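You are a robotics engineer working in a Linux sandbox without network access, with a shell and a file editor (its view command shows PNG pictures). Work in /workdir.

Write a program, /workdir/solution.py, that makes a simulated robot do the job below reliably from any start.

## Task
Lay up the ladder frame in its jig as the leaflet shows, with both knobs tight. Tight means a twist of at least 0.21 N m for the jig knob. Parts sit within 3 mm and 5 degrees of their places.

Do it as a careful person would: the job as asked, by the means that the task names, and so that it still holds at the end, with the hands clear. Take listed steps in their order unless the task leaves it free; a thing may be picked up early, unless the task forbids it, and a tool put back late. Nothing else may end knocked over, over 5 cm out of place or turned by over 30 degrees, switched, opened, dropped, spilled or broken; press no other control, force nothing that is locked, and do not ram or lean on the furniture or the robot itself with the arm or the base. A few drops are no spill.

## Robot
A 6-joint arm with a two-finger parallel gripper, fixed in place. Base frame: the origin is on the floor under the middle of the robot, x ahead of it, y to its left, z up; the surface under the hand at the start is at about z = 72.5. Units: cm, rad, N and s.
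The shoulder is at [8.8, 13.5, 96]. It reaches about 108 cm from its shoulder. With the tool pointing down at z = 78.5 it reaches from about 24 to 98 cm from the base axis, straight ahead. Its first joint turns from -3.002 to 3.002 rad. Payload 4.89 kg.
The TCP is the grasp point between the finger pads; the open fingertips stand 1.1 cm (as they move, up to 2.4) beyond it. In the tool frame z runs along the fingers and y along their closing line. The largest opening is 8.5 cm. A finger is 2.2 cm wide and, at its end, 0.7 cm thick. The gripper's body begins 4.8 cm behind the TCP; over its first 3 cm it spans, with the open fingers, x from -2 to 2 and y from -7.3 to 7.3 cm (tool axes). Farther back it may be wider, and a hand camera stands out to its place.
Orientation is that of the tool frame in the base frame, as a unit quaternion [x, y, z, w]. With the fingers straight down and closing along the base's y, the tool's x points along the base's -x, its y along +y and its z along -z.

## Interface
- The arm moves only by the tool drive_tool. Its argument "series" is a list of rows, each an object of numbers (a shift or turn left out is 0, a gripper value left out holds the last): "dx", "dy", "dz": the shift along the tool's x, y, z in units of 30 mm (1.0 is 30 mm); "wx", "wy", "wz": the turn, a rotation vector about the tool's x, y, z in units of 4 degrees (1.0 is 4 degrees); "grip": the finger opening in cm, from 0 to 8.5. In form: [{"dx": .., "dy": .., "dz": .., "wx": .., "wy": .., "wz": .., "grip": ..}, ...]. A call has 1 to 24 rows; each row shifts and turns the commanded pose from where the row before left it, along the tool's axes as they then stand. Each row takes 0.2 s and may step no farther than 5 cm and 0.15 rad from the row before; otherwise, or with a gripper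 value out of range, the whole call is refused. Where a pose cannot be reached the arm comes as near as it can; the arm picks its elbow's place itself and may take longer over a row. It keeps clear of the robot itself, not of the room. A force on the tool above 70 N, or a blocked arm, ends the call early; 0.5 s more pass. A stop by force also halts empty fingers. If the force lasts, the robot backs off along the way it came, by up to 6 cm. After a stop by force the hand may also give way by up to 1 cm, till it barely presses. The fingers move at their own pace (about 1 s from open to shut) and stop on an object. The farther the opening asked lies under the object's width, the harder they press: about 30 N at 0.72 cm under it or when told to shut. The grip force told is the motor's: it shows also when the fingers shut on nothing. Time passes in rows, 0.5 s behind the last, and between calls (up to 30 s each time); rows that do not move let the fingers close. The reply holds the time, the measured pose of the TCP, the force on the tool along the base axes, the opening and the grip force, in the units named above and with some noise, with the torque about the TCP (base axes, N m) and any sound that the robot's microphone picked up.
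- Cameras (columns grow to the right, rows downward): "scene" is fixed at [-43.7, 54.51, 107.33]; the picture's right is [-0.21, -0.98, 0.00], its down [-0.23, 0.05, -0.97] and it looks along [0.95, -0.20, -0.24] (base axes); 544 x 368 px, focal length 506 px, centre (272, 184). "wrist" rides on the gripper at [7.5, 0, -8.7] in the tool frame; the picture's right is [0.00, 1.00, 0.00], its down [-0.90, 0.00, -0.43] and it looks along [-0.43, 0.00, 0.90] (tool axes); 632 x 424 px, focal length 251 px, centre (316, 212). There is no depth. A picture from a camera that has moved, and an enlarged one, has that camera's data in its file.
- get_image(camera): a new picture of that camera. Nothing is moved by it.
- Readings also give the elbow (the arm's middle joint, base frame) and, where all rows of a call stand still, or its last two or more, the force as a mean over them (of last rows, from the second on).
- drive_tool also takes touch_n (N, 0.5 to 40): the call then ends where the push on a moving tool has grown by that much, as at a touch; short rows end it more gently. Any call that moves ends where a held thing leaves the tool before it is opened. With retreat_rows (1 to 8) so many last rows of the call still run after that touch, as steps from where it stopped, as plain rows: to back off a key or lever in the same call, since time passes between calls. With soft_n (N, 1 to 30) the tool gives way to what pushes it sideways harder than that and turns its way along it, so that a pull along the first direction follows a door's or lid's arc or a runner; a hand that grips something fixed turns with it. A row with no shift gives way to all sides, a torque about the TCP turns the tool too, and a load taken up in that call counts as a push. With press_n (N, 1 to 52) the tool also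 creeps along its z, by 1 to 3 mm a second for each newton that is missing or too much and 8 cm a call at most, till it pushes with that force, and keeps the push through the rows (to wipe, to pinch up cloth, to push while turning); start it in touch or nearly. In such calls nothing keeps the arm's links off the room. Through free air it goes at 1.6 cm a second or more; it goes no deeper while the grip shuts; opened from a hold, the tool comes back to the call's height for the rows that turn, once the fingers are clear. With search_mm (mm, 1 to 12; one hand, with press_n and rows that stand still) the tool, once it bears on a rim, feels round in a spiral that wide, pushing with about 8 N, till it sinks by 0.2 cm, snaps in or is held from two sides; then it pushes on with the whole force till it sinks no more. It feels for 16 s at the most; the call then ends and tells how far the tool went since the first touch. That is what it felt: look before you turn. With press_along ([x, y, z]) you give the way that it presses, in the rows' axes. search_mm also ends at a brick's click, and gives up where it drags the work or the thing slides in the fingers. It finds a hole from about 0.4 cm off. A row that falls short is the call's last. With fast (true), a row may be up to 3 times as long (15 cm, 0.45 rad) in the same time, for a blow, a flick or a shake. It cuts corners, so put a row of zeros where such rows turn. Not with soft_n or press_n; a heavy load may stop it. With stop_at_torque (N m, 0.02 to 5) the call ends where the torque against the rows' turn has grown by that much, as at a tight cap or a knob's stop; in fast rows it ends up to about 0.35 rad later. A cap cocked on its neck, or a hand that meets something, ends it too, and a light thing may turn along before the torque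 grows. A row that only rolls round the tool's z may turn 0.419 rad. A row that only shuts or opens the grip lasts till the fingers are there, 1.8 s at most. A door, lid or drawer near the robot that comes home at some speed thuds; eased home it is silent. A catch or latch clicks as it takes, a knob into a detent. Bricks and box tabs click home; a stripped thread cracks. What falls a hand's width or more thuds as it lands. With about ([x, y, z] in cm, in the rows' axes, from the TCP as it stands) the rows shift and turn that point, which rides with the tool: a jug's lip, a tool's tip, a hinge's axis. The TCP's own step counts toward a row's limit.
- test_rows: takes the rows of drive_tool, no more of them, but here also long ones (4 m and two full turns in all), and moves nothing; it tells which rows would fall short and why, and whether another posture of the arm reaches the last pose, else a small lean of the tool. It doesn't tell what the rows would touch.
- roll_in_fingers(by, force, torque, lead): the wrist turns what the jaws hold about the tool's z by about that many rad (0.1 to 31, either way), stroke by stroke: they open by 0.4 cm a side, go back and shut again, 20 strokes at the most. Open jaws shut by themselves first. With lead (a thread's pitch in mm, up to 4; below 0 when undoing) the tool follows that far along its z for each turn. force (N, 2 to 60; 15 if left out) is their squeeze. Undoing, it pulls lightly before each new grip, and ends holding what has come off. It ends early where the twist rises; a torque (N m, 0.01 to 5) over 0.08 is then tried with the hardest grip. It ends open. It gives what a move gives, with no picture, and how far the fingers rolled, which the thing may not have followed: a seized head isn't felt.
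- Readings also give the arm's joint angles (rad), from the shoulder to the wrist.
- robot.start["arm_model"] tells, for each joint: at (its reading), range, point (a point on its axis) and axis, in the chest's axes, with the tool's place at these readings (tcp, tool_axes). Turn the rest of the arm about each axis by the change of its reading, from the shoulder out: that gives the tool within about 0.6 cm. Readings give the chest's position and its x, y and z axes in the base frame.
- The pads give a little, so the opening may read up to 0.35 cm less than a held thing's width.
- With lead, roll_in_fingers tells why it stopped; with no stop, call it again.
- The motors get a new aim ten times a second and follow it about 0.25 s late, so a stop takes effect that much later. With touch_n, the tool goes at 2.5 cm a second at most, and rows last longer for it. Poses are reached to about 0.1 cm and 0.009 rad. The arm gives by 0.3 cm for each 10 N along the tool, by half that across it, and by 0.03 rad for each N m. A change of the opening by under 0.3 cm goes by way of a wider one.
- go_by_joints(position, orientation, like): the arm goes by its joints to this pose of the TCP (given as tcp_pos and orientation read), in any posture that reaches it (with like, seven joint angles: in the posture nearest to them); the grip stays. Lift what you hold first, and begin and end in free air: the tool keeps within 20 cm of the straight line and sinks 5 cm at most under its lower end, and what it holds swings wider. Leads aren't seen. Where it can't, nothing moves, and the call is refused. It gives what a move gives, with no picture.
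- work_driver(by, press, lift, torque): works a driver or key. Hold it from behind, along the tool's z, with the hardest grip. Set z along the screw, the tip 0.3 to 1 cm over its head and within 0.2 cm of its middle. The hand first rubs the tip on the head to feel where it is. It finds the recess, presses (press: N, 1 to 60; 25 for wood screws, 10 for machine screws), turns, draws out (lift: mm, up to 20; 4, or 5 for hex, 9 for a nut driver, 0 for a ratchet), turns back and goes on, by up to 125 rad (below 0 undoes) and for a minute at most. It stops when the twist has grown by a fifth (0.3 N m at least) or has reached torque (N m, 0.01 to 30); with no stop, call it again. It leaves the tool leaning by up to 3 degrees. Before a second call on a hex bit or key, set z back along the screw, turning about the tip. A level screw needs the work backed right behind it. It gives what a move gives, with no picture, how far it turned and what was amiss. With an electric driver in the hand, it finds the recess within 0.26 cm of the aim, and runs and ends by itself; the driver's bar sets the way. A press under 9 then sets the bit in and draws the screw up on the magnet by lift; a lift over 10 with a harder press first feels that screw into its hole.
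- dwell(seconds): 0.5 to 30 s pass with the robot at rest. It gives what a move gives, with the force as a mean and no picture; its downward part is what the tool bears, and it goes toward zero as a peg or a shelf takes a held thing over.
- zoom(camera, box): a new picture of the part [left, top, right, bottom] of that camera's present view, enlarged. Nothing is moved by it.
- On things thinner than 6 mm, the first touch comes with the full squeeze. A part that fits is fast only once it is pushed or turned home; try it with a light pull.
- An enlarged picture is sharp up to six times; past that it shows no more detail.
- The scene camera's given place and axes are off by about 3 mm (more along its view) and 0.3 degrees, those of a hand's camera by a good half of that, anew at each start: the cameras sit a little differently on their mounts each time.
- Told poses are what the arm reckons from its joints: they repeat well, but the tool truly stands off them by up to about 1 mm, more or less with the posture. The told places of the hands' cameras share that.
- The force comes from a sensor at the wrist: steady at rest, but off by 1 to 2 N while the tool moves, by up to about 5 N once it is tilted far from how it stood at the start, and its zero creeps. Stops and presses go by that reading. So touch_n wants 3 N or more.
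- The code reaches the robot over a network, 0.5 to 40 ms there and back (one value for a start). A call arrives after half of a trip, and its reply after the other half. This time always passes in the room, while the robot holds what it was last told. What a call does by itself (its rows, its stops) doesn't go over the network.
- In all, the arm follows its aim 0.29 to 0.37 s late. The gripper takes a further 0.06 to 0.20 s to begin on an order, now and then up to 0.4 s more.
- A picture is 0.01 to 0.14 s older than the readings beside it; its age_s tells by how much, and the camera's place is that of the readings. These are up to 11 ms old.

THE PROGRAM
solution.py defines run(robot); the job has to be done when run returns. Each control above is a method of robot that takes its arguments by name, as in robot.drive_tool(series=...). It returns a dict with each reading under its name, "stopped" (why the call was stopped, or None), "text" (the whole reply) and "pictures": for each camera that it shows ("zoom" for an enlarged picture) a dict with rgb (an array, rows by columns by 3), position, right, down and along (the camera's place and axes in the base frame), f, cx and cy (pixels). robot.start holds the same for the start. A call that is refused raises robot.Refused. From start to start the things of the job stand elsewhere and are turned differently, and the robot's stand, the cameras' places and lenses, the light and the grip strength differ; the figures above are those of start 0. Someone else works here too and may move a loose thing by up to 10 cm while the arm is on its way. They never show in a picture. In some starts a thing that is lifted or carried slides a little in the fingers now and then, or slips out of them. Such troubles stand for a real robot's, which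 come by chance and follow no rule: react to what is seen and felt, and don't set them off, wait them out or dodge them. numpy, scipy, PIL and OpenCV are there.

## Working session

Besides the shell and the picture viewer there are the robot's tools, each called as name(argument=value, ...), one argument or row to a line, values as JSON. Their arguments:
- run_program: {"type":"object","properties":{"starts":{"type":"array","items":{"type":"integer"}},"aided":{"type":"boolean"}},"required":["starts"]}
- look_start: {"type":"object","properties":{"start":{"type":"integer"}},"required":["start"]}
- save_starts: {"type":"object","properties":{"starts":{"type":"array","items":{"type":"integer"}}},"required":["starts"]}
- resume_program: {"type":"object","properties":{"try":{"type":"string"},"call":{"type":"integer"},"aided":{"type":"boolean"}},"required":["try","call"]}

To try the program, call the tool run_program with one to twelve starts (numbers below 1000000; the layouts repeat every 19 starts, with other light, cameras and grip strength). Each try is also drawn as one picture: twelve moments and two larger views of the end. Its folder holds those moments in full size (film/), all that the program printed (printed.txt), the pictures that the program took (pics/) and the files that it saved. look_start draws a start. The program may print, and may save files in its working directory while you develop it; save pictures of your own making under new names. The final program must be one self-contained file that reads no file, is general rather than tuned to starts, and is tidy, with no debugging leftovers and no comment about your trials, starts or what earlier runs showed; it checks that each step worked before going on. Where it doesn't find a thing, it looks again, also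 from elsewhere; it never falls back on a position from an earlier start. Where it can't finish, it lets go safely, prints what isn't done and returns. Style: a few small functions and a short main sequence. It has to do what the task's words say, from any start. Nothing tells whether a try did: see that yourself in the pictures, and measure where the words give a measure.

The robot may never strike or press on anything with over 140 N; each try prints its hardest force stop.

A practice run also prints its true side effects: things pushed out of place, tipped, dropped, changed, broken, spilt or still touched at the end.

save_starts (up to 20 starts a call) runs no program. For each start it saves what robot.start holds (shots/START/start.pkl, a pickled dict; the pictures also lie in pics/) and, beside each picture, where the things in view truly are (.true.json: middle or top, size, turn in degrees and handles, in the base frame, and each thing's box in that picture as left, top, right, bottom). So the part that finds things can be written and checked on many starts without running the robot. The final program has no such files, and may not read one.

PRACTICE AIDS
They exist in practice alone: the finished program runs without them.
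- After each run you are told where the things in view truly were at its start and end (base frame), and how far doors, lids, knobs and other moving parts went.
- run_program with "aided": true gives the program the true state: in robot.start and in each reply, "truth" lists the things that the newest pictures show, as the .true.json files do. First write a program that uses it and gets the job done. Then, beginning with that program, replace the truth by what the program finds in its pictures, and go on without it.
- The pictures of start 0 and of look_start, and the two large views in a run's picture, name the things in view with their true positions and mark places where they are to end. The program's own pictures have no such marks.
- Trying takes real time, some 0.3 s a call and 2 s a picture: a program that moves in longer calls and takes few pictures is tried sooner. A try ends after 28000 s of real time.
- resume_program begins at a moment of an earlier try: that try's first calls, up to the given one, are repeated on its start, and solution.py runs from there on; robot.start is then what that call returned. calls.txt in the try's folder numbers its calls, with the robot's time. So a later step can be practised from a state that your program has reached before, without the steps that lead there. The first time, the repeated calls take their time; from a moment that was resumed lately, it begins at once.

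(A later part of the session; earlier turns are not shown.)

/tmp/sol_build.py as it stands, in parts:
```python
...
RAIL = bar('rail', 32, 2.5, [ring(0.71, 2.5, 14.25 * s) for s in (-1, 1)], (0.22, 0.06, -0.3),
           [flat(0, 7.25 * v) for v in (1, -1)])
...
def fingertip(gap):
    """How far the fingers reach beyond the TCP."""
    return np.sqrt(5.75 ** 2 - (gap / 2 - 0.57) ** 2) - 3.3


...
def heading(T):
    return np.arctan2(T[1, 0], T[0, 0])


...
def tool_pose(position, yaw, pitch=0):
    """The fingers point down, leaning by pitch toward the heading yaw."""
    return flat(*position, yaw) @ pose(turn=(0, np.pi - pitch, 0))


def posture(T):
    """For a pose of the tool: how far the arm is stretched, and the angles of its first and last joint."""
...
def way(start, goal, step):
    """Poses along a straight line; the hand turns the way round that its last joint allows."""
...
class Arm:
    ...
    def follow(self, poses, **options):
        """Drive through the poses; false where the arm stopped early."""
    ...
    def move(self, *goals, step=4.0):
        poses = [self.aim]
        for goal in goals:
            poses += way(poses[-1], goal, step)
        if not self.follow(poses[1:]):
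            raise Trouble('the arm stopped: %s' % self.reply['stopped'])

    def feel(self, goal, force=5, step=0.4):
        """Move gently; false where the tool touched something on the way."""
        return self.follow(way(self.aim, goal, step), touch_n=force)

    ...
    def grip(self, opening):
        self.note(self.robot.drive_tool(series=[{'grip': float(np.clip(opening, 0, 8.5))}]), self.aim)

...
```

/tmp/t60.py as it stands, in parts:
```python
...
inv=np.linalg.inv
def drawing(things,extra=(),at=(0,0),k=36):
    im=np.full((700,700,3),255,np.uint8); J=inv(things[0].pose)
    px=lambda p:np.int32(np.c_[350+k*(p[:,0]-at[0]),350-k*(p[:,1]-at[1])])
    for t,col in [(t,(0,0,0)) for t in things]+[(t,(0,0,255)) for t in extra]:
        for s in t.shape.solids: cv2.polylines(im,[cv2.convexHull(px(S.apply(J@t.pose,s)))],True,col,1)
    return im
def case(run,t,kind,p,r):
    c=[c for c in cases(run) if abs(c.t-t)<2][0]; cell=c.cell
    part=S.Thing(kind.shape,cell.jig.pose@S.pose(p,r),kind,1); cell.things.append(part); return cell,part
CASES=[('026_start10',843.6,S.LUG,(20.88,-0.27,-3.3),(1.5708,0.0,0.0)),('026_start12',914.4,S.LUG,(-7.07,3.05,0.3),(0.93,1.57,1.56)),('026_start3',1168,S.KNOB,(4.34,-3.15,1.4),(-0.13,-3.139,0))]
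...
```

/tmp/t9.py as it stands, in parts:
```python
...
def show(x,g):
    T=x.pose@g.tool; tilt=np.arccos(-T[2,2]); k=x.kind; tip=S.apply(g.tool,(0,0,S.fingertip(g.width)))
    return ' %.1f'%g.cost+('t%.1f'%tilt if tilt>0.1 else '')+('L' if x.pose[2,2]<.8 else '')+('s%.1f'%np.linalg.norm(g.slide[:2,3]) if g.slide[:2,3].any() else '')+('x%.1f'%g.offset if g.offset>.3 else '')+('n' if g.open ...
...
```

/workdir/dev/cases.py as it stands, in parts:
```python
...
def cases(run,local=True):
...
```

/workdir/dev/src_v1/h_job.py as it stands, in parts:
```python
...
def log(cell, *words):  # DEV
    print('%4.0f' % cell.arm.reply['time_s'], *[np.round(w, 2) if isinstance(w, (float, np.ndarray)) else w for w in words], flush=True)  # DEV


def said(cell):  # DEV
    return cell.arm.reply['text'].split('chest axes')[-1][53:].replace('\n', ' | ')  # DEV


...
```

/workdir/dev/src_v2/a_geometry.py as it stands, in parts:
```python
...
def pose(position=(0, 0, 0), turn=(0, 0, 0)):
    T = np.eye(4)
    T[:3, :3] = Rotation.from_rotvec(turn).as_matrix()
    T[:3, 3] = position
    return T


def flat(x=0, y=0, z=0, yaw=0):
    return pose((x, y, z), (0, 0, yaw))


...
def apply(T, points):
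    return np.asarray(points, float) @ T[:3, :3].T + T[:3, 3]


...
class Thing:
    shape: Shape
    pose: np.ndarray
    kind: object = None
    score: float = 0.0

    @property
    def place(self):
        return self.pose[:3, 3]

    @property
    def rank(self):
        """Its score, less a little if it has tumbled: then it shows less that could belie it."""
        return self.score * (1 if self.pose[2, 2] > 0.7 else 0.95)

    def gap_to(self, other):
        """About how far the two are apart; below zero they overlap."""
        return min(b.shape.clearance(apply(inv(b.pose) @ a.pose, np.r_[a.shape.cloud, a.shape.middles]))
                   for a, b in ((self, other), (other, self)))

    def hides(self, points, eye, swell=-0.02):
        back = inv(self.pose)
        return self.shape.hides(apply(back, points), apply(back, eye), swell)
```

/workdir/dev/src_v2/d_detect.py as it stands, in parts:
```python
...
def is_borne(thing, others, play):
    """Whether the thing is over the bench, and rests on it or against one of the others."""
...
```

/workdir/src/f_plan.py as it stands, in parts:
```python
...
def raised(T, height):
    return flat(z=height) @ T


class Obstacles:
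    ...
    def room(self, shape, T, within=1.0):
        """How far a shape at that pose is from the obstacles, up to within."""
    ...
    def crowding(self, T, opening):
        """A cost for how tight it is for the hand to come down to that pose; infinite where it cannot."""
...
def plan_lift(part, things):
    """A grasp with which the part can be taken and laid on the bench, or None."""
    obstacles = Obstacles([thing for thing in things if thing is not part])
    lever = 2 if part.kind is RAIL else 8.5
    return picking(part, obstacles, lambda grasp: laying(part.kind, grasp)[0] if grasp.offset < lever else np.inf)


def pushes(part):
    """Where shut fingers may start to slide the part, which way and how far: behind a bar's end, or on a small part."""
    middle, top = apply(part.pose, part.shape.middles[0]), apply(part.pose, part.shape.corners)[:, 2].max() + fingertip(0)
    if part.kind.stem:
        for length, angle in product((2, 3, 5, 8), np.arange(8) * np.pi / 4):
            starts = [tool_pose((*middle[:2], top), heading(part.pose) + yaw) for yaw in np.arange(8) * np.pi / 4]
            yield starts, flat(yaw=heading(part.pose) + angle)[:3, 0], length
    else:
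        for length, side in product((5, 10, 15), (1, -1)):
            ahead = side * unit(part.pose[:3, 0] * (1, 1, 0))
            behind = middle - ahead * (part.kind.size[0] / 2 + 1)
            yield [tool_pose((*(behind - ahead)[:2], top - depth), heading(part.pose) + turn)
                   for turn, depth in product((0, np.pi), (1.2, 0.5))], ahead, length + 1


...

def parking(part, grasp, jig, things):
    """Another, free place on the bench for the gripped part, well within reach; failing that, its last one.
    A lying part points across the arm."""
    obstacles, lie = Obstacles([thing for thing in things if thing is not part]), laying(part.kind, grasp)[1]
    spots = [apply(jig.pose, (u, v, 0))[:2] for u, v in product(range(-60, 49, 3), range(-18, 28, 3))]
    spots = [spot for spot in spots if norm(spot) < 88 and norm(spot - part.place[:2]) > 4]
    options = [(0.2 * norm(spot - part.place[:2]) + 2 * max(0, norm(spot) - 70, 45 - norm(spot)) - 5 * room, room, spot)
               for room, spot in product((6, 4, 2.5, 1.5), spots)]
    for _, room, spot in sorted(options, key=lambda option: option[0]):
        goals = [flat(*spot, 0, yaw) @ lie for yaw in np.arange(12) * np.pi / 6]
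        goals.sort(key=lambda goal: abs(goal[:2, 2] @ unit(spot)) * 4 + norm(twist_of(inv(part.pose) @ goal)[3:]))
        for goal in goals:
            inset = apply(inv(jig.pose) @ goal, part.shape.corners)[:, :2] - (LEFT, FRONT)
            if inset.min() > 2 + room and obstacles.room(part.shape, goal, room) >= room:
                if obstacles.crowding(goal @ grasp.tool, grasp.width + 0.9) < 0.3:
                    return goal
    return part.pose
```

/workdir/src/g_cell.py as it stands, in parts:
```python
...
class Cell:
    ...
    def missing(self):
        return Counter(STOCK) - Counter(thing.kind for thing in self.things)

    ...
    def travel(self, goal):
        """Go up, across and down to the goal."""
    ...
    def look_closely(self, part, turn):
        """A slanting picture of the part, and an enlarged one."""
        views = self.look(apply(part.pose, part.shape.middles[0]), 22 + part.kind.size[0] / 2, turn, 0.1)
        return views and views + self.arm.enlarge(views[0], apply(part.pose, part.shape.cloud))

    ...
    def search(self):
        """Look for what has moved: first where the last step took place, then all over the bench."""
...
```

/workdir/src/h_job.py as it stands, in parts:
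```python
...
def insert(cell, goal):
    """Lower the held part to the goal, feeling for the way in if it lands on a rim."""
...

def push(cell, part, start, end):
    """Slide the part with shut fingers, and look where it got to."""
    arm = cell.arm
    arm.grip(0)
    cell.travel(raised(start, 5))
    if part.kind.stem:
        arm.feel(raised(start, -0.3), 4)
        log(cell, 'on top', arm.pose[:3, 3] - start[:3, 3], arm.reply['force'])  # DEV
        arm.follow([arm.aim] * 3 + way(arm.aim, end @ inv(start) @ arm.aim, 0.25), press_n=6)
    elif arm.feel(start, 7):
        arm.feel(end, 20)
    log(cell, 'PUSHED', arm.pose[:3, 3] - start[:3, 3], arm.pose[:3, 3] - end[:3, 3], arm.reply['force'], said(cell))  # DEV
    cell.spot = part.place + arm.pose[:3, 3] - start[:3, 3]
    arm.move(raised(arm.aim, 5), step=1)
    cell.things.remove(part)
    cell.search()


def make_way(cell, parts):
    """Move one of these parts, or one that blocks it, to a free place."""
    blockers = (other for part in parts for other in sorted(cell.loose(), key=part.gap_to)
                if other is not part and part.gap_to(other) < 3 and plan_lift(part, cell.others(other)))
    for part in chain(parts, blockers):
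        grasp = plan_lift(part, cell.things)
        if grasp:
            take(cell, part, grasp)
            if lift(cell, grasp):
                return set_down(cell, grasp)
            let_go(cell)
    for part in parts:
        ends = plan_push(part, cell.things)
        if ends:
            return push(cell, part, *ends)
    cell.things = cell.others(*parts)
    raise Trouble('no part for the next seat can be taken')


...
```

View /workdir/runs/030_start319/film.png

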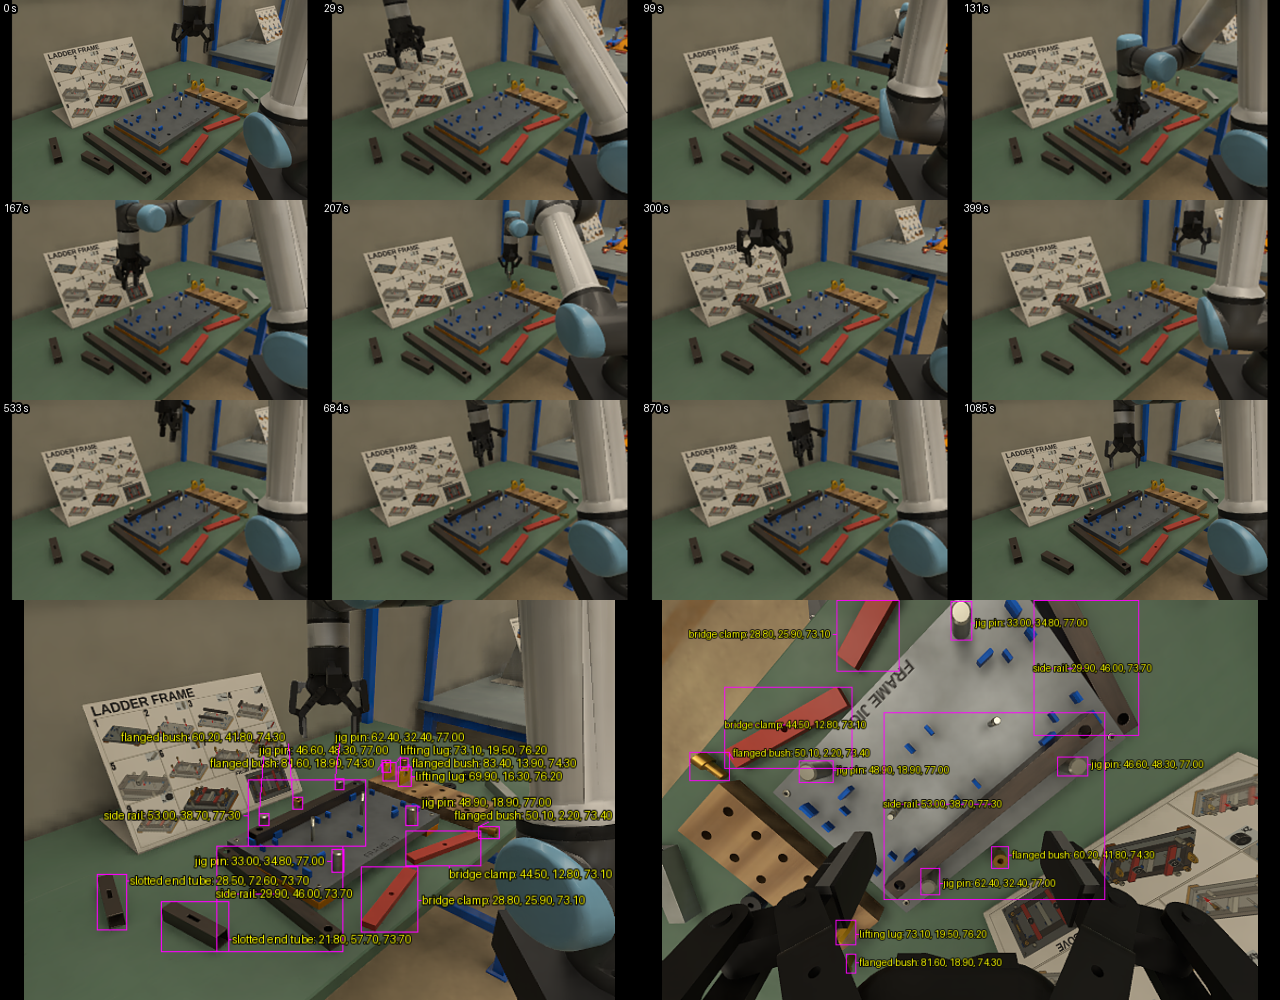

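```bash
cd /workdir; python - <<'E'
p='src/f_plan.py'; s=open(p).read()
old=s[s.index('def pushes(part)'):s.index('def parking')]
new='''def plan_drag(part, things):
    """For a part that the fingers cannot get round: where, shut and pressed on its top, they start and end
    a drag that frees it; or None."""
    others = [thing for thing in things if thing is not part]
    obstacles, middle, points = Obstacles(others), part.middle, apply(part.pose, part.shape.cloud)
    top = points[norm((points - middle)[:, :2], axis=1) < 1.7, 2].max(initial=middle[2]) + fingertip(0)
    angles = heading(part.pose) + np.arange(8) * np.pi / 4
    for length, angle in product((2, 3, 5, 8, 12, 16), angles):
        shifts = [flat(k * np.cos(angle), k * np.sin(angle)) for k in range(length + 1)]
        moved = replace(part, pose=shifts[-1] @ part.pose)
        if all(obstacles.room(part.shape, raised(shift @ part.pose, 0.3)) > -0.15 for shift in shifts):
            starts = [tool_pose((*middle[:2], top), yaw) for yaw in angles]
            starts = [T for T in starts if all(obstacles.crowding(shift @ T, 0) < np.inf for shift in shifts)]
            if starts and is_borne(moved, others, 0.35) and plan_lift(moved, others):
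                start = min(starts, key=lambda T: obstacles.crowding(T, 0) + 0.1 * abs(posture(T)[2]))
                return start, shifts[-1] @ start
    return None


'''
s=s.replace(old,new); open(p,'w').write(s)
p='src/h_job.py'; s=open(p).read()
old=s[s.index('def push('):s.index('def make_way')]
new='''def drag(cell, part, start, end):
    """Slide the part with shut fingers pressed on it, and look where it got to."""
    arm = cell.arm
    arm.grip(0)
    cell.travel(raised(start, 5))
    arm.feel(raised(start, -0.4), 4)
    log(cell, 'on top', arm.pose[:3, 3] - start[:3, 3], arm.reply['force'])  # DEV
    arm.follow([arm.aim] * 6 + way(arm.aim, end @ inv(start) @ arm.aim, 0.3), press_n=8 if part.kind.stem else 20)
    log(cell, 'PUSHED', arm.pose[:3, 3] - start[:3, 3], arm.pose[:3, 3] - end[:3, 3], arm.reply['force'], said(cell))  # DEV
    cell.spot = arm.pose[:3, 3]
    arm.move(raised(arm.aim, 5), step=1)
    cell.things.remove(part)
    cell.search()


'''
s=s.replace(old,new).replace('plan_push','plan_drag').replace('return push(cell','return drag(cell'); open(p,'w').write(s)
p='src/a_geometry.py'; s=open(p).read()
s=s.replace('''    @property
    def rank(self):''','''    @property
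    def middle(self):
        """The middle of its main solid."""
        return apply(self.pose, self.shape.middles[0])

    @property
    def rank(self):'''); open(p,'w').write(s)
import re
for p in ('src/d_detect.py','src/g_cell.py'):
    s=open(p).read(); s=s.replace('apply(part.pose, part.shape.middles[0])','part.middle'); open(p,'w').write(s)
E
grep -n "middles\[0\]\|\.middle\b" src/*.py | cut -c1-160
cat > /tmp/t63.py <<'E'
import sys; sys.path.insert(0,'/tmp')
from t60 import *
c=list(cases('030_start319'))[-1]; cell=c.cell
rail=S.Thing(S.RAIL.shape,cell.jig.pose@S.pose((-21.4,-3.86,-3.6),(0,0,1.47)),S.RAIL,1); cell.things.append(rail); print(cell.missing())
L=[(cell,rail,(-21,-3),16)]+[(*case(*c),c[3][:2],36) for c in CASES[1:]]
ims=[]
for cell,part,at,k in L:
    extra=[part]; t=time.time(); e=S.plan_drag(part,cell.things); print('drag',e and (inv(cell.jig.pose)@e[1]-inv(cell.jig.pose)@e[0])[:3,3],time.time()-t)
    if e:
        moved=S.replace(part,pose=e[1]@inv(e[0])@part.pose); extra.append(moved); g=S.plan_lift(moved,cell.others(part)); print(show(moved,g), e[0][2,3]-S.fingertip(0)-S.BENCH)
    ims.append(drawing(cell.things,extra,at,k))
cv2.imwrite('/tmp/m.png',np.hstack(ims))
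E
python /tmp/t63.py; awk '$1>=355 && $1<=560' runs/030_start319/log.txt | cut -c1-170; ls runs/030_start319/state*
```

```text
src/a_geometry.py:160:        return apply(self.pose, self.shape.middles[0])
src/d_detect.py:59:    middle = flat(*part.middle, np.arctan2(axis[1], axis[0]))
src/d_detect.py:82:    guesses = [varied(bar, bar.pose @ pose(bar.shape.middles[0]), roll, (shift, 0, 0))
src/f_plan.py:57:    face, middle, corners = (apply(inv(level), points) for points in (box(*steps), kind.shape.middles[0], kind.shape.corners))
src/f_plan.py:183:    obstacles, middle, points = Obstacles(others), part.middle, apply(part.pose, part.shape.cloud)
src/g_cell.py:88:        views = self.look(part.middle, 22 + part.kind.size[0] / 2, turn, 0.1)
Counter()
drag [-1.265  1.549 -0.   ] 7.448154926300049
 0.3z0.6 2.523996740309485
drag [-1.758 -0.954  0.001] 3.8287906646728516
 4.9Lw6.3z0.8 4.150045088897443
drag [0.165 1.993 0.   ] 10.953333616256714
 5.2t0.8Ls1.2z0.4 5.3904445042832805
 355   close 0.67 [-13.54   5.24   1.41   1.21  -1.21  -1.21] [0. 1. 0.]
 404 match rail 0.73 [-14.78   7.58  -0.    -0.     0.    -1.57]
 441   close 0.75 [-14.79   7.6    0.03  -0.     0.    -1.57] [ 0. -0.  1.]
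 466 seen rail 0.84 [ 0.01  0.   -0.   -0.   -0.    0.  ] grasp 0.89 2.5 [-14.78   5.75   4.02  -2.15   2.15   0.16]
 475 grip 2.48 26.9 [-0.04 -0.03 -0.03 -0.    0.   -0.  ] [0.3, 1.1, 0.5] [0.12, -0.15, 0.0]
 481 in hand 0.91 0.91 [ 0.1  -0.07  0.04 -0.   -0.01  0.  ] 2.48 [0.2, -0.5, -3.9] [0.15, 0.11, -0.01]
 481 host 0.88 [-0.06 -0.06 -0.02]
 482 in hand 0.89 0.89 [ 0.05  0.02  0.03  0.   -0.    0.  ] 2.48 [0.0, -0.1, -3.6] [0.06, 0.1, 0.02]
 482 host 0.88 [-0.05 -0.04 -0.02]
 487 down [-0.03  0.05  0.02] [-1.3, 1.0, -2.0] [0.03, 0.06, -0.01]
 488 pushed [-1.5, -0.4, -3.0] None
 496 PLACED rail 0.9 0.76 [-0.02  0.08  0.21 -0.    0.01 -0.  ]
 501 PLACED rail 0.9 0.36 [ 0.05  0.09 -0.02  0.   -0.   -0.  ]
 501 TROUBLE no part for the next seat can be taken 4.48 [ 54.36  34.46 105.16] 
 539 match rail 0.88 [-21.41  -3.87  -3.62  -0.    -0.     1.46]
 539 TROUBLE no part for the next seat can be taken 8.47 [57.16 36.74 95.33] 
runs/030_start319/state_0084.5.pkl
runs/030_start319/state_0136.5.pkl
runs/030_start319/state_0166.0.pkl
runs/030_start319/state_0195.1.pkl
runs/030_start319/state_0223.4.pkl
runs/030_start319/state_0501.3.pkl
```

```bash
cd /workdir; ls; wc -l src/*; cat dev/make.sh; cat dev/resume.py
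```

```text
dev
pics
runs
shots
solution.py
src
start0
  174 src/a_geometry.py
  142 src/b_models.py
  176 src/c_vision.py
  182 src/d_detect.py
  102 src/e_arm.py
  214 src/f_plan.py
  183 src/g_cell.py
  330 src/h_job.py
   61 src/z_probe.txt
 1564 total
#!/bin/sh
# dev build keeps the DEV lines; "final" strips them; "drop SEED KINDS" adds deliberate drops
cd /workdir
if [ "$1" = final ]; then cat src/[a-y]_*.py | grep -v '# DEV$' | sed 's/^          cell.explore()/        cell.explore()/' | cat -s | python -c "
import sys,re
s=sys.stdin.read(); s=re.sub(r'\n\n(?=(def |class |@|# ---))',r'\n\n\n',s); s=re.sub(r'(# -{20,}.*)\n\n\n',r'\1\n\n',s); sys.stdout.write(s)" > solution.py
elif [ "$1" = drop ]; then (cat src/[a-y]_*.py dev/x_dev.py; echo "SEED = $2; DROP_KINDS = '$3'.split(',')"; cat dev/x_drop.py) > solution.py
else cat src/[a-y]_*.py dev/x_dev.py > solution.py; fi
python -c "import ast;ast.parse(open('solution.py').read())" && wc -l solution.py
"""usage: resume.py TRY TIME  -> builds solution.py with the state saved last before TIME and prints the call to resume from"""
import sys,glob,pickle,os
d='/workdir/runs/'+sys.argv[1]; t=float(sys.argv[2])
files=sorted(glob.glob(d+'/**/state_*.pkl',recursive=True),key=os.path.basename)
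f=[x for x in files if float(x[-10:-4])<=t][-1]; t=float(f[-10:-4])
os.system('sh /workdir/dev/make.sh '+' '.join(repr(a) for a in sys.argv[3:]))
s=open('/workdir/solution.py').read().replace('STATE = None','STATE = %r'%(pickle.load(open(f,'rb')),))
open('/workdir/solution.py','w').write(s)
calls=[l.split() for l in open(d+'/calls.txt') if l[0].isdigit()]
print('state',t,'call',[c for c in calls if abs(float(c[1])-t)<.11 and c[3] not in('get_image','zoom')][-1])
```

```bash
cd /workdir; cat src/g_cell.py src/h_job.py
```

```text
# ---------------------------------------------------------------- getting about and looking

STOCK = [LEAFLET, RACK] + [kind for kind in PARTS for _ in kind.seats]
GROUPS = (LEAFLET, RACK), (RAIL, CLAMP, CROSS_TUBE, END_TUBE), (LUG, KNOB, BUSH, PIN)
SURVEY = [(-20, -12), (-44, -12), (-46, 4), (-42, 17), (-21, 14), (0, 12), (20, 16), (40, 17), (42, 2), (42, -13),
          (21, -13), (21, 1), (0, -15)]
LEDGES = 0, 1.2, 2.5, 3, PLATE, PLATE + 1.3, PLATE + 2.5, PLATE + 3.7      # the heights at which a part may land


class Cell:
    """The arm, and what is known of the things around it."""

    def __init__(self, robot):
        self.arm = Arm(robot)
        self.jig, self.things, self.seated = None, [], []
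        self.held = self.grip = None        # the held part, and its pose in the tool frame
        self.spot = None                    # where the last step took place
        self.turns = cycle((0, 0.6, -0.6, 1.2, -1.2))
        self.leeway = 0.0                   # after searches in vain, a fainter match counts

    def others(self, *parts):
        return [thing for thing in self.things if thing not in (*parts, self.held)]

    def loose(self, kind=None):
        return [thing for thing in self.others(*self.seated) if thing.kind in PARTS and kind in (None, thing.kind)]

    def missing(self):
        return Counter(STOCK) - Counter(thing.kind for thing in self.things)

    def empty_seats(self):
        """The kinds and seats that are still to be filled, in the leaflet's order."""
        return [(kind, seat) for kind in PARTS for seat in kind.seats
                if not any(np.allclose(part.pose, self.jig.pose @ seat) for part in self.seated)]

    def is_clear(self, obstacles, T, margin):
        """Whether the hand, at that pose, keeps its distance from the obstacles and the bench."""
        shapes = [(self.arm.hand().shape, T, margin)]
        if self.held is not None:
            shapes.append((self.held.shape, T @ self.grip, margin + 0.04 * self.held.kind.size[0]))
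        return all(apply(at, shape.corners)[:, 2].min() > BENCH + gap and obstacles.room(shape, at, gap) >= gap
                   for shape, at, gap in shapes)

    def arch(self, poses):
        """The poses, at heights at which the hand passes clear. If all things are known, what it holds is kept low."""
        obstacles, steps = Obstacles(self.others()), np.arange(len(poses))
        low, heights = self.held is not None and not self.missing(), []
        for T in poses:
            levels = np.arange(BENCH + 2 if low else max(BENCH + 16, T[2, 3]), BENCH + 60, 0.5)
            heights.append(next((z for z in levels if self.is_clear(obstacles, raised(T, z - T[2, 3]), 1.1)), BENCH + 60))
        heights[0], heights[-1] = max(heights[0], poses[0][2, 3]), max(heights[-1], poses[-1][2, 3])
        heights = (heights - 1.2 * np.maximum(abs(steps[:, None] - steps) - 1, 0)).max(axis=1)
        return [raised(T, height - T[2, 3]) for T, height in zip(poses, heights)]

    def routes(self, start, goal):
        """The ways to try: straight, then by way of the jig. A part that could roll first leaves the bench's edge."""
        if self.held is not None and self.held.kind.round:
            inward = max(0, -4 - apply(inv(self.jig.pose), start[:3, 3])[1])
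            yield start, pose(inward * self.jig.pose[:3, 1]) @ start, goal
        yield start, goal
        middle = goal.copy()
        middle[:2, 3] = apply(self.jig.pose, (0, -8, 0))[:2] if self.jig else 0.9 * goal[:2, 3]
        yield start, middle, goal

    def travel(self, goal):
        """Go up, across and down to the goal."""
        start, step = self.arm.aim, 4.0 if self.held is None else 1.8
        for stops in self.routes(start, goal):
            poses = self.arch([start] + [T for a, b in zip(stops, stops[1:]) for T in way(a, b, step)])
            if all(reachable(T, 0) for T in poses[3:]):
                return self.arm.move(*poses, goal, step=step + 0.8)
        raise Trouble('no free way for the arm')

    def look(self, point, distance=35, turn=0, lean=-0.2):
        """A picture of that place from above, with the hand turned so far from the arm's heading; or none."""
        obstacles = Obstacles(self.others())
        for pitch in sorted(np.arange(-0.6, 0.9, 0.05), key=lambda pitch: abs(pitch - lean)):
            T = tool_pose((0, 0, 0), np.arctan2(point[1], point[0]) + turn, pitch)
            T[:3, 3] = point - apply(T, (7.5 - 0.24 * distance, 0, 0.97 * distance - 8.7))
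            if reachable(T) and self.is_clear(obstacles, T, 1.9):
                self.travel(T)
                return [self.arm.view()]
        return []

    def look_closely(self, part, turn):
        """A slanting picture of the part, and an enlarged one."""
        views = self.look(part.middle, 22 + part.kind.size[0] / 2, turn, 0.1)
        return views and views + self.arm.enlarge(views[0], apply(part.pose, part.shape.cloud))

    def find_jig(self):
        """Find the jig and set the camera right by it. Its frame has y away from the robot."""
        self.arm.grip(8.5)
        self.arm.move(raised(self.arm.aim, max(0, BENCH + 38 - self.arm.aim[2, 3])))
        ahead, views = np.arctan2(*self.arm.pose[1::-1, 3]), []
        for bearing in ahead + np.array([0, 0.6, -0.6, 1.2, -1.2]):
            self.arm.move(flat(yaw=bearing) @ tool_pose((50, 0, BENCH + 45), 0, -0.15))
            views.append(self.arm.view())
            matches = Chart(views, flat(yaw=bearing) @ flat(55, 0, BENCH), (110, 130), []).matches(JIG, 4, [0])
            for jig in sorted(matches, key=lambda jig: -jig.score)[:1]:
                if jig.score > 0.5:
                    yaw = heading(jig.pose) + np.pi * (jig.pose[:2, 1] @ jig.place[:2] < 0)
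                    jig.pose = flat(*jig.place[:2], BENCH + PLATE, yaw)
                    near = [view for u, v, turn in ((0, -3, 0), (-8, 0, -1.4), (8, 0, 1.4))
                            for view in self.look(apply(jig.pose, (u, v, 0)), 32, turn)]
                    calibrate(jig, near, self.arm.lens)
                    if jig.score > 0.7:
                        self.jig, self.things, self.spot = jig, [jig], jig.place
                        return near
        raise Trouble('the jig is not to be seen')

    def survey(self):
        turn = next(self.turns) / 2
        return [view for u, v in SURVEY for view in self.look(apply(self.jig.pose, (u, v, -PLATE)), 36, turn)]

    def nests(self, kind):
        """The places made for a part of that kind."""
        slots = [rack.pose @ slot for rack in self.things if rack.kind is RACK for slot in RACK_SLOTS]
        return [self.jig.pose @ seat for seat in kind.seats] + slots * (kind is LUG)

    def forget(self, views):
        """Strike out the loose things that the views belie."""
        for thing in self.others(self.jig, *self.seated):
            shown = [view for view in best_views(thing, views) if view.merit(thing.place) > 3]
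            if len(shown) > 1 and agreement(thing, shown, self.things) < thing.kind.proof:
                log(self, 'forget', thing.kind.name, agreement(thing, shown, self.things))  # DEV
                self.things.remove(thing)

    def matches(self, views, group, heights, middle):
        """The matches, best first, for the missing things of the group: about a point, or all over the bench."""
        frame, size = (self.jig.pose @ flat(-2, 8, -PLATE), (132, 76)) if middle is None else (
            flat(*middle[:2], BENCH, heading(self.jig.pose)), (64, 64))
        wanted = {kind: count for kind, count in self.missing().items() if kind in group}
        chart = Chart(views, frame, size, self.things) if wanted else None
        found = [thing for kind, count in wanted.items()
                 for thing in chart.matches(kind, count + 3, heights if kind in PARTS else [0], self.nests(kind))]
        return sorted(found, key=lambda thing: -thing.score)

    def inspect(self, part, views):
        """Measure a doubtful match from close by and from two sides."""
        views = self.look_closely(part, -1.1) + self.look_closely(part, 1.1) + best_views(part, views, 2)
        views = [view.without(self.things) for view in views]
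        return (refit_stemmed if part.kind.stem else refit_bar)(part, views, self.things)

    def take_stock(self, views, heights, middle=None):
        """Find the missing things in the views."""
        for group in GROUPS:
            doubted = []
            for thing in self.matches(views, group, heights, middle):
                kind, alike = thing.kind, [other for other in doubted if other.kind is thing.kind]
                if self.missing()[kind] and thing.score > 0.25 and len(alike) < 5 and is_apart(thing, self.things + alike):
                    if len(self.seated) or thing.score < 0.72 or middle is not None: log(self, 'match', thing.kind.name, thing.score, twist_of(inv(self.jig.pose) @ thing.pose))  # DEV
                    if kind in PARTS and thing.score < (0.7 if kind.stem else 0.8):
                        doubted.append(thing)
                        thing = self.inspect(thing, views)
                        log(self, '  close', thing.score, twist_of(inv(self.jig.pose) @ thing.pose), thing.pose[2, :3])  # DEV
                    if thing.score > kind.proof - self.leeway:
                        self.things.append(thing)
                        verify(self, thing)  # DEV

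    def explore(self):
        """Find the jig, and the things that stand about it."""
        views = self.find_jig() + self.survey()
        calibrate(self.jig, views, self.arm.lens)
        self.take_stock(views, LEDGES[:2])
        if self.missing():
            self.take_stock(views + self.survey(), LEDGES)

    def search(self):
        """Look for what has moved: first where the last step took place, then all over the bench."""
        self.arm.grip(8.5)
        turn = next(self.turns)
        views = [view for angle in turn + np.array([0, 2.1, -2.1])
                 for view in self.look(np.r_[self.spot[:2] + 8 * flat(yaw=angle)[:2, 0], BENCH + 2], 31, turn)]
        self.forget(views)
        keep(self, views)  # DEV
        self.take_stock(views, LEDGES, self.spot)
        if self.missing():
            views += self.survey()
            self.forget(views)
            keep(self, views)  # DEV
            self.take_stock(views, LEDGES)
        self.leeway = min(0.12, self.leeway + 0.03) if self.missing() else 0.0


# ---------------------------------------------------------------- handling the parts

def close_views(cell, *things):
    """The whole picture, and an enlarged one of these things."""
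    view = cell.arm.view()
    return [view] + cell.arm.enlarge(view, np.vstack([apply(thing.pose, thing.shape.cloud) for thing in things]))


def stand_off(part, T):
    """The pose, back from a grasp, from which the camera sees all of the part."""
    length = part.kind.size[0]
    back = T @ flat(0.15 * length * (length > 5), 0, -6.5 - 0.6 * length - part.kind.size[2] / 2)
    return back if reachable(back, 0.3) else raised(T, 12)


def confirm(cell, part, grasp):
    """Measure the part anew from before its grasp."""
    cell.travel(stand_off(part, part.pose @ grasp.tool))
    seen = fit(replace(part), close_views(cell, part), cell.others(part), (0.6, 0.6, 0.01, 0.001, 0.001, 0.15))
    log(cell, 'seen', part.kind.name, seen.score, twist_of(inv(part.pose) @ seen.pose), 'grasp', grasp.cost, grasp.width, twist_of(inv(cell.jig.pose) @ part.pose @ grasp.tool))  # DEV
    if seen.score < part.kind.trace:
        cell.things.remove(part)
        raise Trouble('the %s is not where it was' % part.kind.name)
    spin = heading(inv(seen.pose) @ part.pose) * part.kind.round
    part.pose = seen.pose @ flat(yaw=spin)


def take(cell, part, grasp):
    """Grip the part."""
    arm, cell.spot = cell.arm, part.place.copy()
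    arm.grip(max(grasp.opening, 4.5))
    confirm(cell, part, grasp)
    T = part.pose @ grasp.tool
    arm.grip(grasp.opening)
    arm.move(raised(T, 4.5), step=2.5)
    if not arm.feel(T, 7) and norm(arm.pose[:3, 3] - T[:3, 3]) > 0.3:
        log(cell, 'touch', twist_of(inv(T) @ arm.pose))  # DEV
        cell.things.remove(part)
        raise Trouble('the fingers met something by the %s' % part.kind.name)
    arm.grip(0)
    log(cell, 'grip', arm.gap, arm.reply['grasp_force'], twist_of(inv(T) @ arm.pose), arm.reply['force'], arm.reply['moment'])  # DEV
    if not -0.45 < arm.gap - grasp.width < 0.25:
        arm.grip(grasp.opening)
        cell.things.remove(part)
        raise Trouble('the fingers did not get the %s' % part.kind.name)
    cell.held, cell.grip = part, inv(grasp.tool)


def lift(cell, grasp):
    """Lift the gripped part free; false where it holds fast."""
    arm, start = cell.arm, cell.arm.aim
    if grasp.slide[:2, 3].any():
        arm.feel(raised(grasp.slide @ arm.aim, 0.2), 15)
    free = arm.feel(raised(arm.aim, 1.2), 18, 0.5)
    if not free:
        log(cell, 'FAST', arm.pose[:3, 3] - start[:3, 3], arm.reply['force'])  # DEV
        arm.move(start, step=0.5)
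    return free


def let_go(cell):
    arm, cell.held = cell.arm, None
    if arm.reply['grasp_force'] > 5:
        arm.grip(arm.gap + 0.95)
    arm.move(arm.aim @ flat(z=-4), step=1)


def measure_grip(cell, views):
    """Find how the held part sits in the fingers; it may have slid."""
    arm, part, others = cell.arm, cell.held, cell.others()
    part.pose = arm.pose @ cell.grip
    best = fit(replace(part), views, others, (0.06, 0.06, 0.01, 0.01, 0.01, 0.01), views[0].camera)
    first = best.score  # DEV
    if best.score < 0.7 or norm(best.place - part.place) > 0.15:
        best.score += 0.02
        for tilt, shift in product(np.arange(-3, 4) * 0.3, (0, 0.8)):
            guess = replace(part, pose=arm.pose @ pose((0, 0, 1 + shift), (0, tilt, 0)) @ flat(z=-1) @ cell.grip)
            fit(guess, views, others, (0.4, 0.06, 0.3, 0.02, 0.15, 0.02), arm.pose)
            best = max(best, guess, key=lambda thing: thing.score)
    log(cell, 'in hand', first, best.score, twist_of(inv(arm.pose) @ best.pose @ inv(cell.grip)), arm.gap, arm.reply['force'], arm.reply['moment'])  # DEV
    if best.score < 0.75 * part.kind.proof or arm.gap < 0.2:
        raise Trouble('the %s is not seen in the fingers' % part.kind.name)
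    part.pose, cell.grip = best.pose, inv(arm.pose) @ best.pose


def sight(cell, goal):
    """Measure the held part and its seat in the same pictures; gives the pose of the tool that seats it."""
    part = cell.held
    part.pose = cell.arm.pose @ cell.grip
    views = close_views(cell, part, Thing(part.shape, goal))
    measure_grip(cell, views)
    hosts = [thing for thing in cell.seated if part.kind in (BUSH, LUG) and thing.kind in (RAIL, END_TUBE)]
    host = min(hosts, key=Thing(part.shape, goal).gap_to, default=cell.jig)
    seen = fit(replace(host), views, cell.others(host) + [part], (0.2, 0.2, 0.05, 0.002, 0.002, 0.004),
               reaches=(0.3, 0.15, 0.08, 0.05))
    log(cell, 'host', seen.score, (seen.pose @ inv(host.pose) @ goal)[:3, 3] - goal[:3, 3])  # DEV
    goal = seen.pose @ inv(host.pose) @ goal
    T = goal @ flat(yaw=heading(inv(goal) @ part.pose) * part.kind.round) @ inv(cell.grip)
    if wobbles(part.kind, inv(cell.grip)) or Obstacles(cell.others()).room(cell.arm.hand().shape, T) < -0.1:
        raise Trouble('the %s has slid too far in the fingers' % part.kind.name)
    return T


def entry(kind):
    """How high over its goal the part may first touch something."""
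    return {RAIL: 3.7, END_TUBE: 2.6, CROSS_TUBE: 2.6, CLAMP: 2.7, KNOB: 1.5 - THREAD}.get(kind, kind.stem)


def insert(cell, goal):
    """Lower the held part to the goal, feeling for the way in if it lands on a rim."""
    arm, kind = cell.arm, cell.held.kind
    cell.travel(raised(goal @ inv(cell.grip), entry(kind) + 1.4))
    T = sight(cell, goal)
    for shift in 0, 0.1, -0.1, 0:
        arm.move(raised(T, entry(kind) + 0.6), step=0.5)
        T = sight(cell, goal @ flat(x=shift * (not kind.round)))
        arm.move(raised(T, entry(kind) + 0.35), step=0.5)
        arm.feel(raised(T, -0.3), 6, 0.3)
        log(cell, 'down', arm.pose[:3, 3] - T[:3, 3], arm.reply['force'], arm.reply['moment'])  # DEV
        if arm.pose[2, 3] - T[2, 3] > 0.3:
            arm.press(12, 3)
            log(cell, 'searched', arm.pose[:3, 3] - T[:3, 3], arm.reply['force'], said(cell))  # DEV
        if arm.pose[2, 3] - T[2, 3] < 0.42:
            return
        arm.move(raised(arm.aim, max(0, T[2, 3] + entry(kind) + 0.6 - arm.aim[2, 3])), step=0.5)
    raise Trouble('the %s does not go in' % kind.name)


def tighten(arm):
    """Run the knob down its thread till it takes the full twist."""
    for _ in range(6):
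        stopped = arm.note(arm.robot.roll_in_fingers(by=31, force=15, torque=TWIST, lead=1.25))['stopped']
        log(arm, 'rolled', arm.pose[:3, 3], arm.gap, arm.reply['moment'], said(arm))  # DEV
        if stopped and 'torque' in stopped:
            return
        if stopped:
            break
    raise Trouble('the knob did not come tight')


def set_down(cell, grasp):
    """Put the held part on a free place of the bench."""
    arm, part = cell.arm, cell.held
    goal = parking(part, grasp, cell.jig, cell.things)
    T = goal @ grasp.tool
    cell.travel(raised(T, 2))
    arm.feel(raised(T, -0.2), 5, 0.25)
    log(cell, 'parked', twist_of(inv(cell.jig.pose) @ goal), arm.pose[:3, 3] - T[:3, 3], arm.reply['force'])  # DEV
    part.pose, cell.spot = part.kind.righted(goal), goal[:3, 3]
    let_go(cell)


def misfit(part, seat):
    """How far the part is from its seat, as a share of what is allowed."""
    offset = min((inv(seat) @ part.pose @ like for like in part.kind.likes), key=lambda T: -np.trace(T))
    turn = np.arccos(min(1, offset[2, 2])) if part.kind.round else norm(twist_of(offset)[3:])
    return max(norm(offset[:3, 3]) / 0.3, turn / np.radians(5))


def check_seat(cell, part, seat, views):
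    """See whether the part sits where it belongs; in doubt, look from more sides."""
    seen = part
    for turn in (1.3, -1.3, None):
        fits = [fit(replace(part, pose=T), views, cell.others(part), (0.3, 0.3, 0.3, 0.03, 0.03, 0.05))
                for T in (seat, seen.pose)]
        seen = max(fits, key=lambda thing: thing.score)
        log(cell, 'PLACED', part.kind.name, seen.score, misfit(seen, seat), twist_of(inv(seat) @ seen.pose))  # DEV
        least, most = (part.kind.proof, 0.75) if turn else (part.kind.trace, 0.95)
        if seen.score > least and misfit(seen, seat) < most:
            part.pose = seat
            return cell.seated.append(part)
        if turn:
            views += cell.look_closely(part, turn)
    cell.things.remove(part)
    raise Trouble('the %s does not sit right' % part.kind.name)


def transfer(cell, part, grasp, seat):
    """Bring the part to its seat. A knob that already holds on its stud is only tightened."""
    goal = placing(part.kind, grasp, seat, Obstacles(cell.others(part)))[1]
    take(cell, part, grasp)
    if lift(cell, grasp):
        insert(cell, goal)
    elif part.kind is not KNOB or norm((part.place - seat[:3, 3])[:2]) > 0.4:
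        let_go(cell)
        raise Trouble('the %s holds fast' % part.kind.name)
    part.pose, cell.held, cell.spot = seat, None, seat[:3, 3]
    if part.kind is RAIL:
        cell.arm.feel(pose(0.2 * unit(seat[:3, 3] - cell.jig.place)) @ cell.arm.aim, 5, 0.1)     # out against the pins
        log(cell, 'pushed', cell.arm.reply['force'], cell.arm.reply['stopped'])  # DEV
    if part.kind is KNOB:
        tighten(cell.arm)
    let_go(cell)
    cell.arm.grip(4.5)
    cell.travel(stand_off(part, cell.arm.aim @ flat(z=4)))
    check_seat(cell, part, seat, close_views(cell, part))


def drag(cell, part, start, end):
    """Slide the part with shut fingers pressed on it, and look where it got to."""
    arm = cell.arm
    arm.grip(0)
    cell.travel(raised(start, 5))
    arm.feel(raised(start, -0.4), 4)
    log(cell, 'on top', arm.pose[:3, 3] - start[:3, 3], arm.reply['force'])  # DEV
    arm.follow([arm.aim] * 6 + way(arm.aim, end @ inv(start) @ arm.aim, 0.3), press_n=8 if part.kind.stem else 20)
    log(cell, 'PUSHED', arm.pose[:3, 3] - start[:3, 3], arm.pose[:3, 3] - end[:3, 3], arm.reply['force'], said(cell))  # DEV
    cell.spot = arm.pose[:3, 3]
    arm.move(raised(arm.aim, 5), step=1)
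    cell.things.remove(part)
    cell.search()


def make_way(cell, parts):
    """Move one of these parts, or one that blocks it, to a free place."""
    blockers = (other for part in parts for other in sorted(cell.loose(), key=part.gap_to)
                if other is not part and part.gap_to(other) < 3 and plan_lift(part, cell.others(other)))
    for part in chain(parts, blockers):
        grasp = plan_lift(part, cell.things)
        if grasp:
            take(cell, part, grasp)
            if lift(cell, grasp):
                return set_down(cell, grasp)
            let_go(cell)
    for part in parts:
        ends = plan_drag(part, cell.things)
        if ends:
            return drag(cell, part, *ends)
    cell.things = cell.others(*parts)
    raise Trouble('no part for the next seat can be taken')


def lies_on_jig(part, jig):
    points = apply(inv(jig.pose) @ part.pose, part.kind.body.cloud)
    return np.any((abs(points[:, 0]) < 18.2) & (abs(points[:, 1]) < 11.7) & (points[:, 2] > -0.3))


def advance(cell, kind, seat):
    """One step toward filling the seat. What lies astray on the jig goes first."""
    parts = [part for part in cell.loose() if lies_on_jig(part, cell.jig)] or cell.loose(kind)
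    if not parts:
        raise Trouble('no %s is to be seen' % kind.name)
    parts.sort(key=lambda part: norm(part.place - seat[:3, 3]))
    plans = []
    for part in parts:
        grasp = part.kind is kind and plan_transfer(part, seat, cell.things)
        plans += [(part, grasp)] if grasp else []
        if grasp and grasp.cost < 0.5:
            break
    if plans:
        transfer(cell, *min(plans, key=lambda plan: plan[1].cost), seat)
    else:
        make_way(cell, parts)


def empty_hand(cell):
    """After a failed step: go up, and put aside what is still held."""
    arm, part = cell.arm, cell.held
    if part is not None and (arm.gap < 0.2 or 'left the tool' in (arm.reply['stopped'] or '')):
        cell.things.remove(part)
        cell.held, cell.spot = None, arm.pose[:3, 3]
    if cell.held is not None:
        arm.feel(raised(arm.aim, 1.2), 18)
        set_down(cell, Grasp(inv(cell.grip), arm.gap))
    elif arm.pose[2, 3] < BENCH + 12:
        let_go(cell)


def recover(cell):
    """After a failed step: find what has moved, and look again at the clamps that no knob holds yet."""
    empty_hand(cell)
    cell.search()
    for clamp in [part for part in cell.seated if part.kind is CLAMP]:
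        if all(norm(part.place - clamp.place) > 3 for part in cell.seated if part.kind is KNOB):
            views = cell.look_closely(clamp, 0)
            cell.seated.remove(clamp)
            check_seat(cell, clamp, clamp.pose, views)


def seat_next_part(cell):
    """Fill one more seat, starting anew whenever a step fails."""
    count, failed = len(cell.seated), False
    save(cell)  # DEV
    for _ in range(16):
        kind, seat = cell.empty_seats()[0]
        try:
            if failed:
                recover(cell)
            failed = False
            advance(cell, kind, cell.jig.pose @ seat)
        except (Trouble, cell.arm.robot.Refused) as trouble:
            log(cell, 'TROUBLE', trouble, cell.arm.gap, cell.arm.pose[:3, 3], said(cell))  # DEV
            print('Trying again: %s.' % trouble)
            failed = True
        if len(cell.seated) > count:
            return
    raise Trouble('a %s could not be seated' % kind.name)


def withdraw(cell):
    """Leave with an empty hand, clear of the work. What cannot be put aside is lowered where it hangs."""
    arm = cell.arm
    with suppress(Trouble, arm.robot.Refused):
        if cell.held is not None:
            empty_hand(cell)
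    try:
        if cell.held is not None:
            arm.feel(raised(arm.aim, BENCH + 2.5 - arm.aim[2, 3]))
            let_go(cell)
        arm.move(raised(arm.aim, max(0, BENCH + 22 - arm.aim[2, 3])), step=2)
    except (Trouble, arm.robot.Refused) as trouble:
        print('The hand could not get clear: %s.' % trouble)


def run(robot):
    cell = Cell(robot)
    try:
        if not restore(cell):  # DEV
          cell.explore()
        log(cell, 'missing', [k.name for k in cell.missing()], twist_of(cell.jig.pose), twist_of(cell.arm.lens))  # DEV
        while cell.empty_seats():
            seat_next_part(cell)
    except (Trouble, robot.Refused) as trouble:
        print('Stopped: %s.' % trouble)
    withdraw(cell)
    left = ', '.join(kind.name for kind, _ in cell.empty_seats())
    print('Not done: %s.' % left if left else 'The frame is laid up and clamped.')
    print('sim time', cell.arm.reply['time_s'])  # DEV
```

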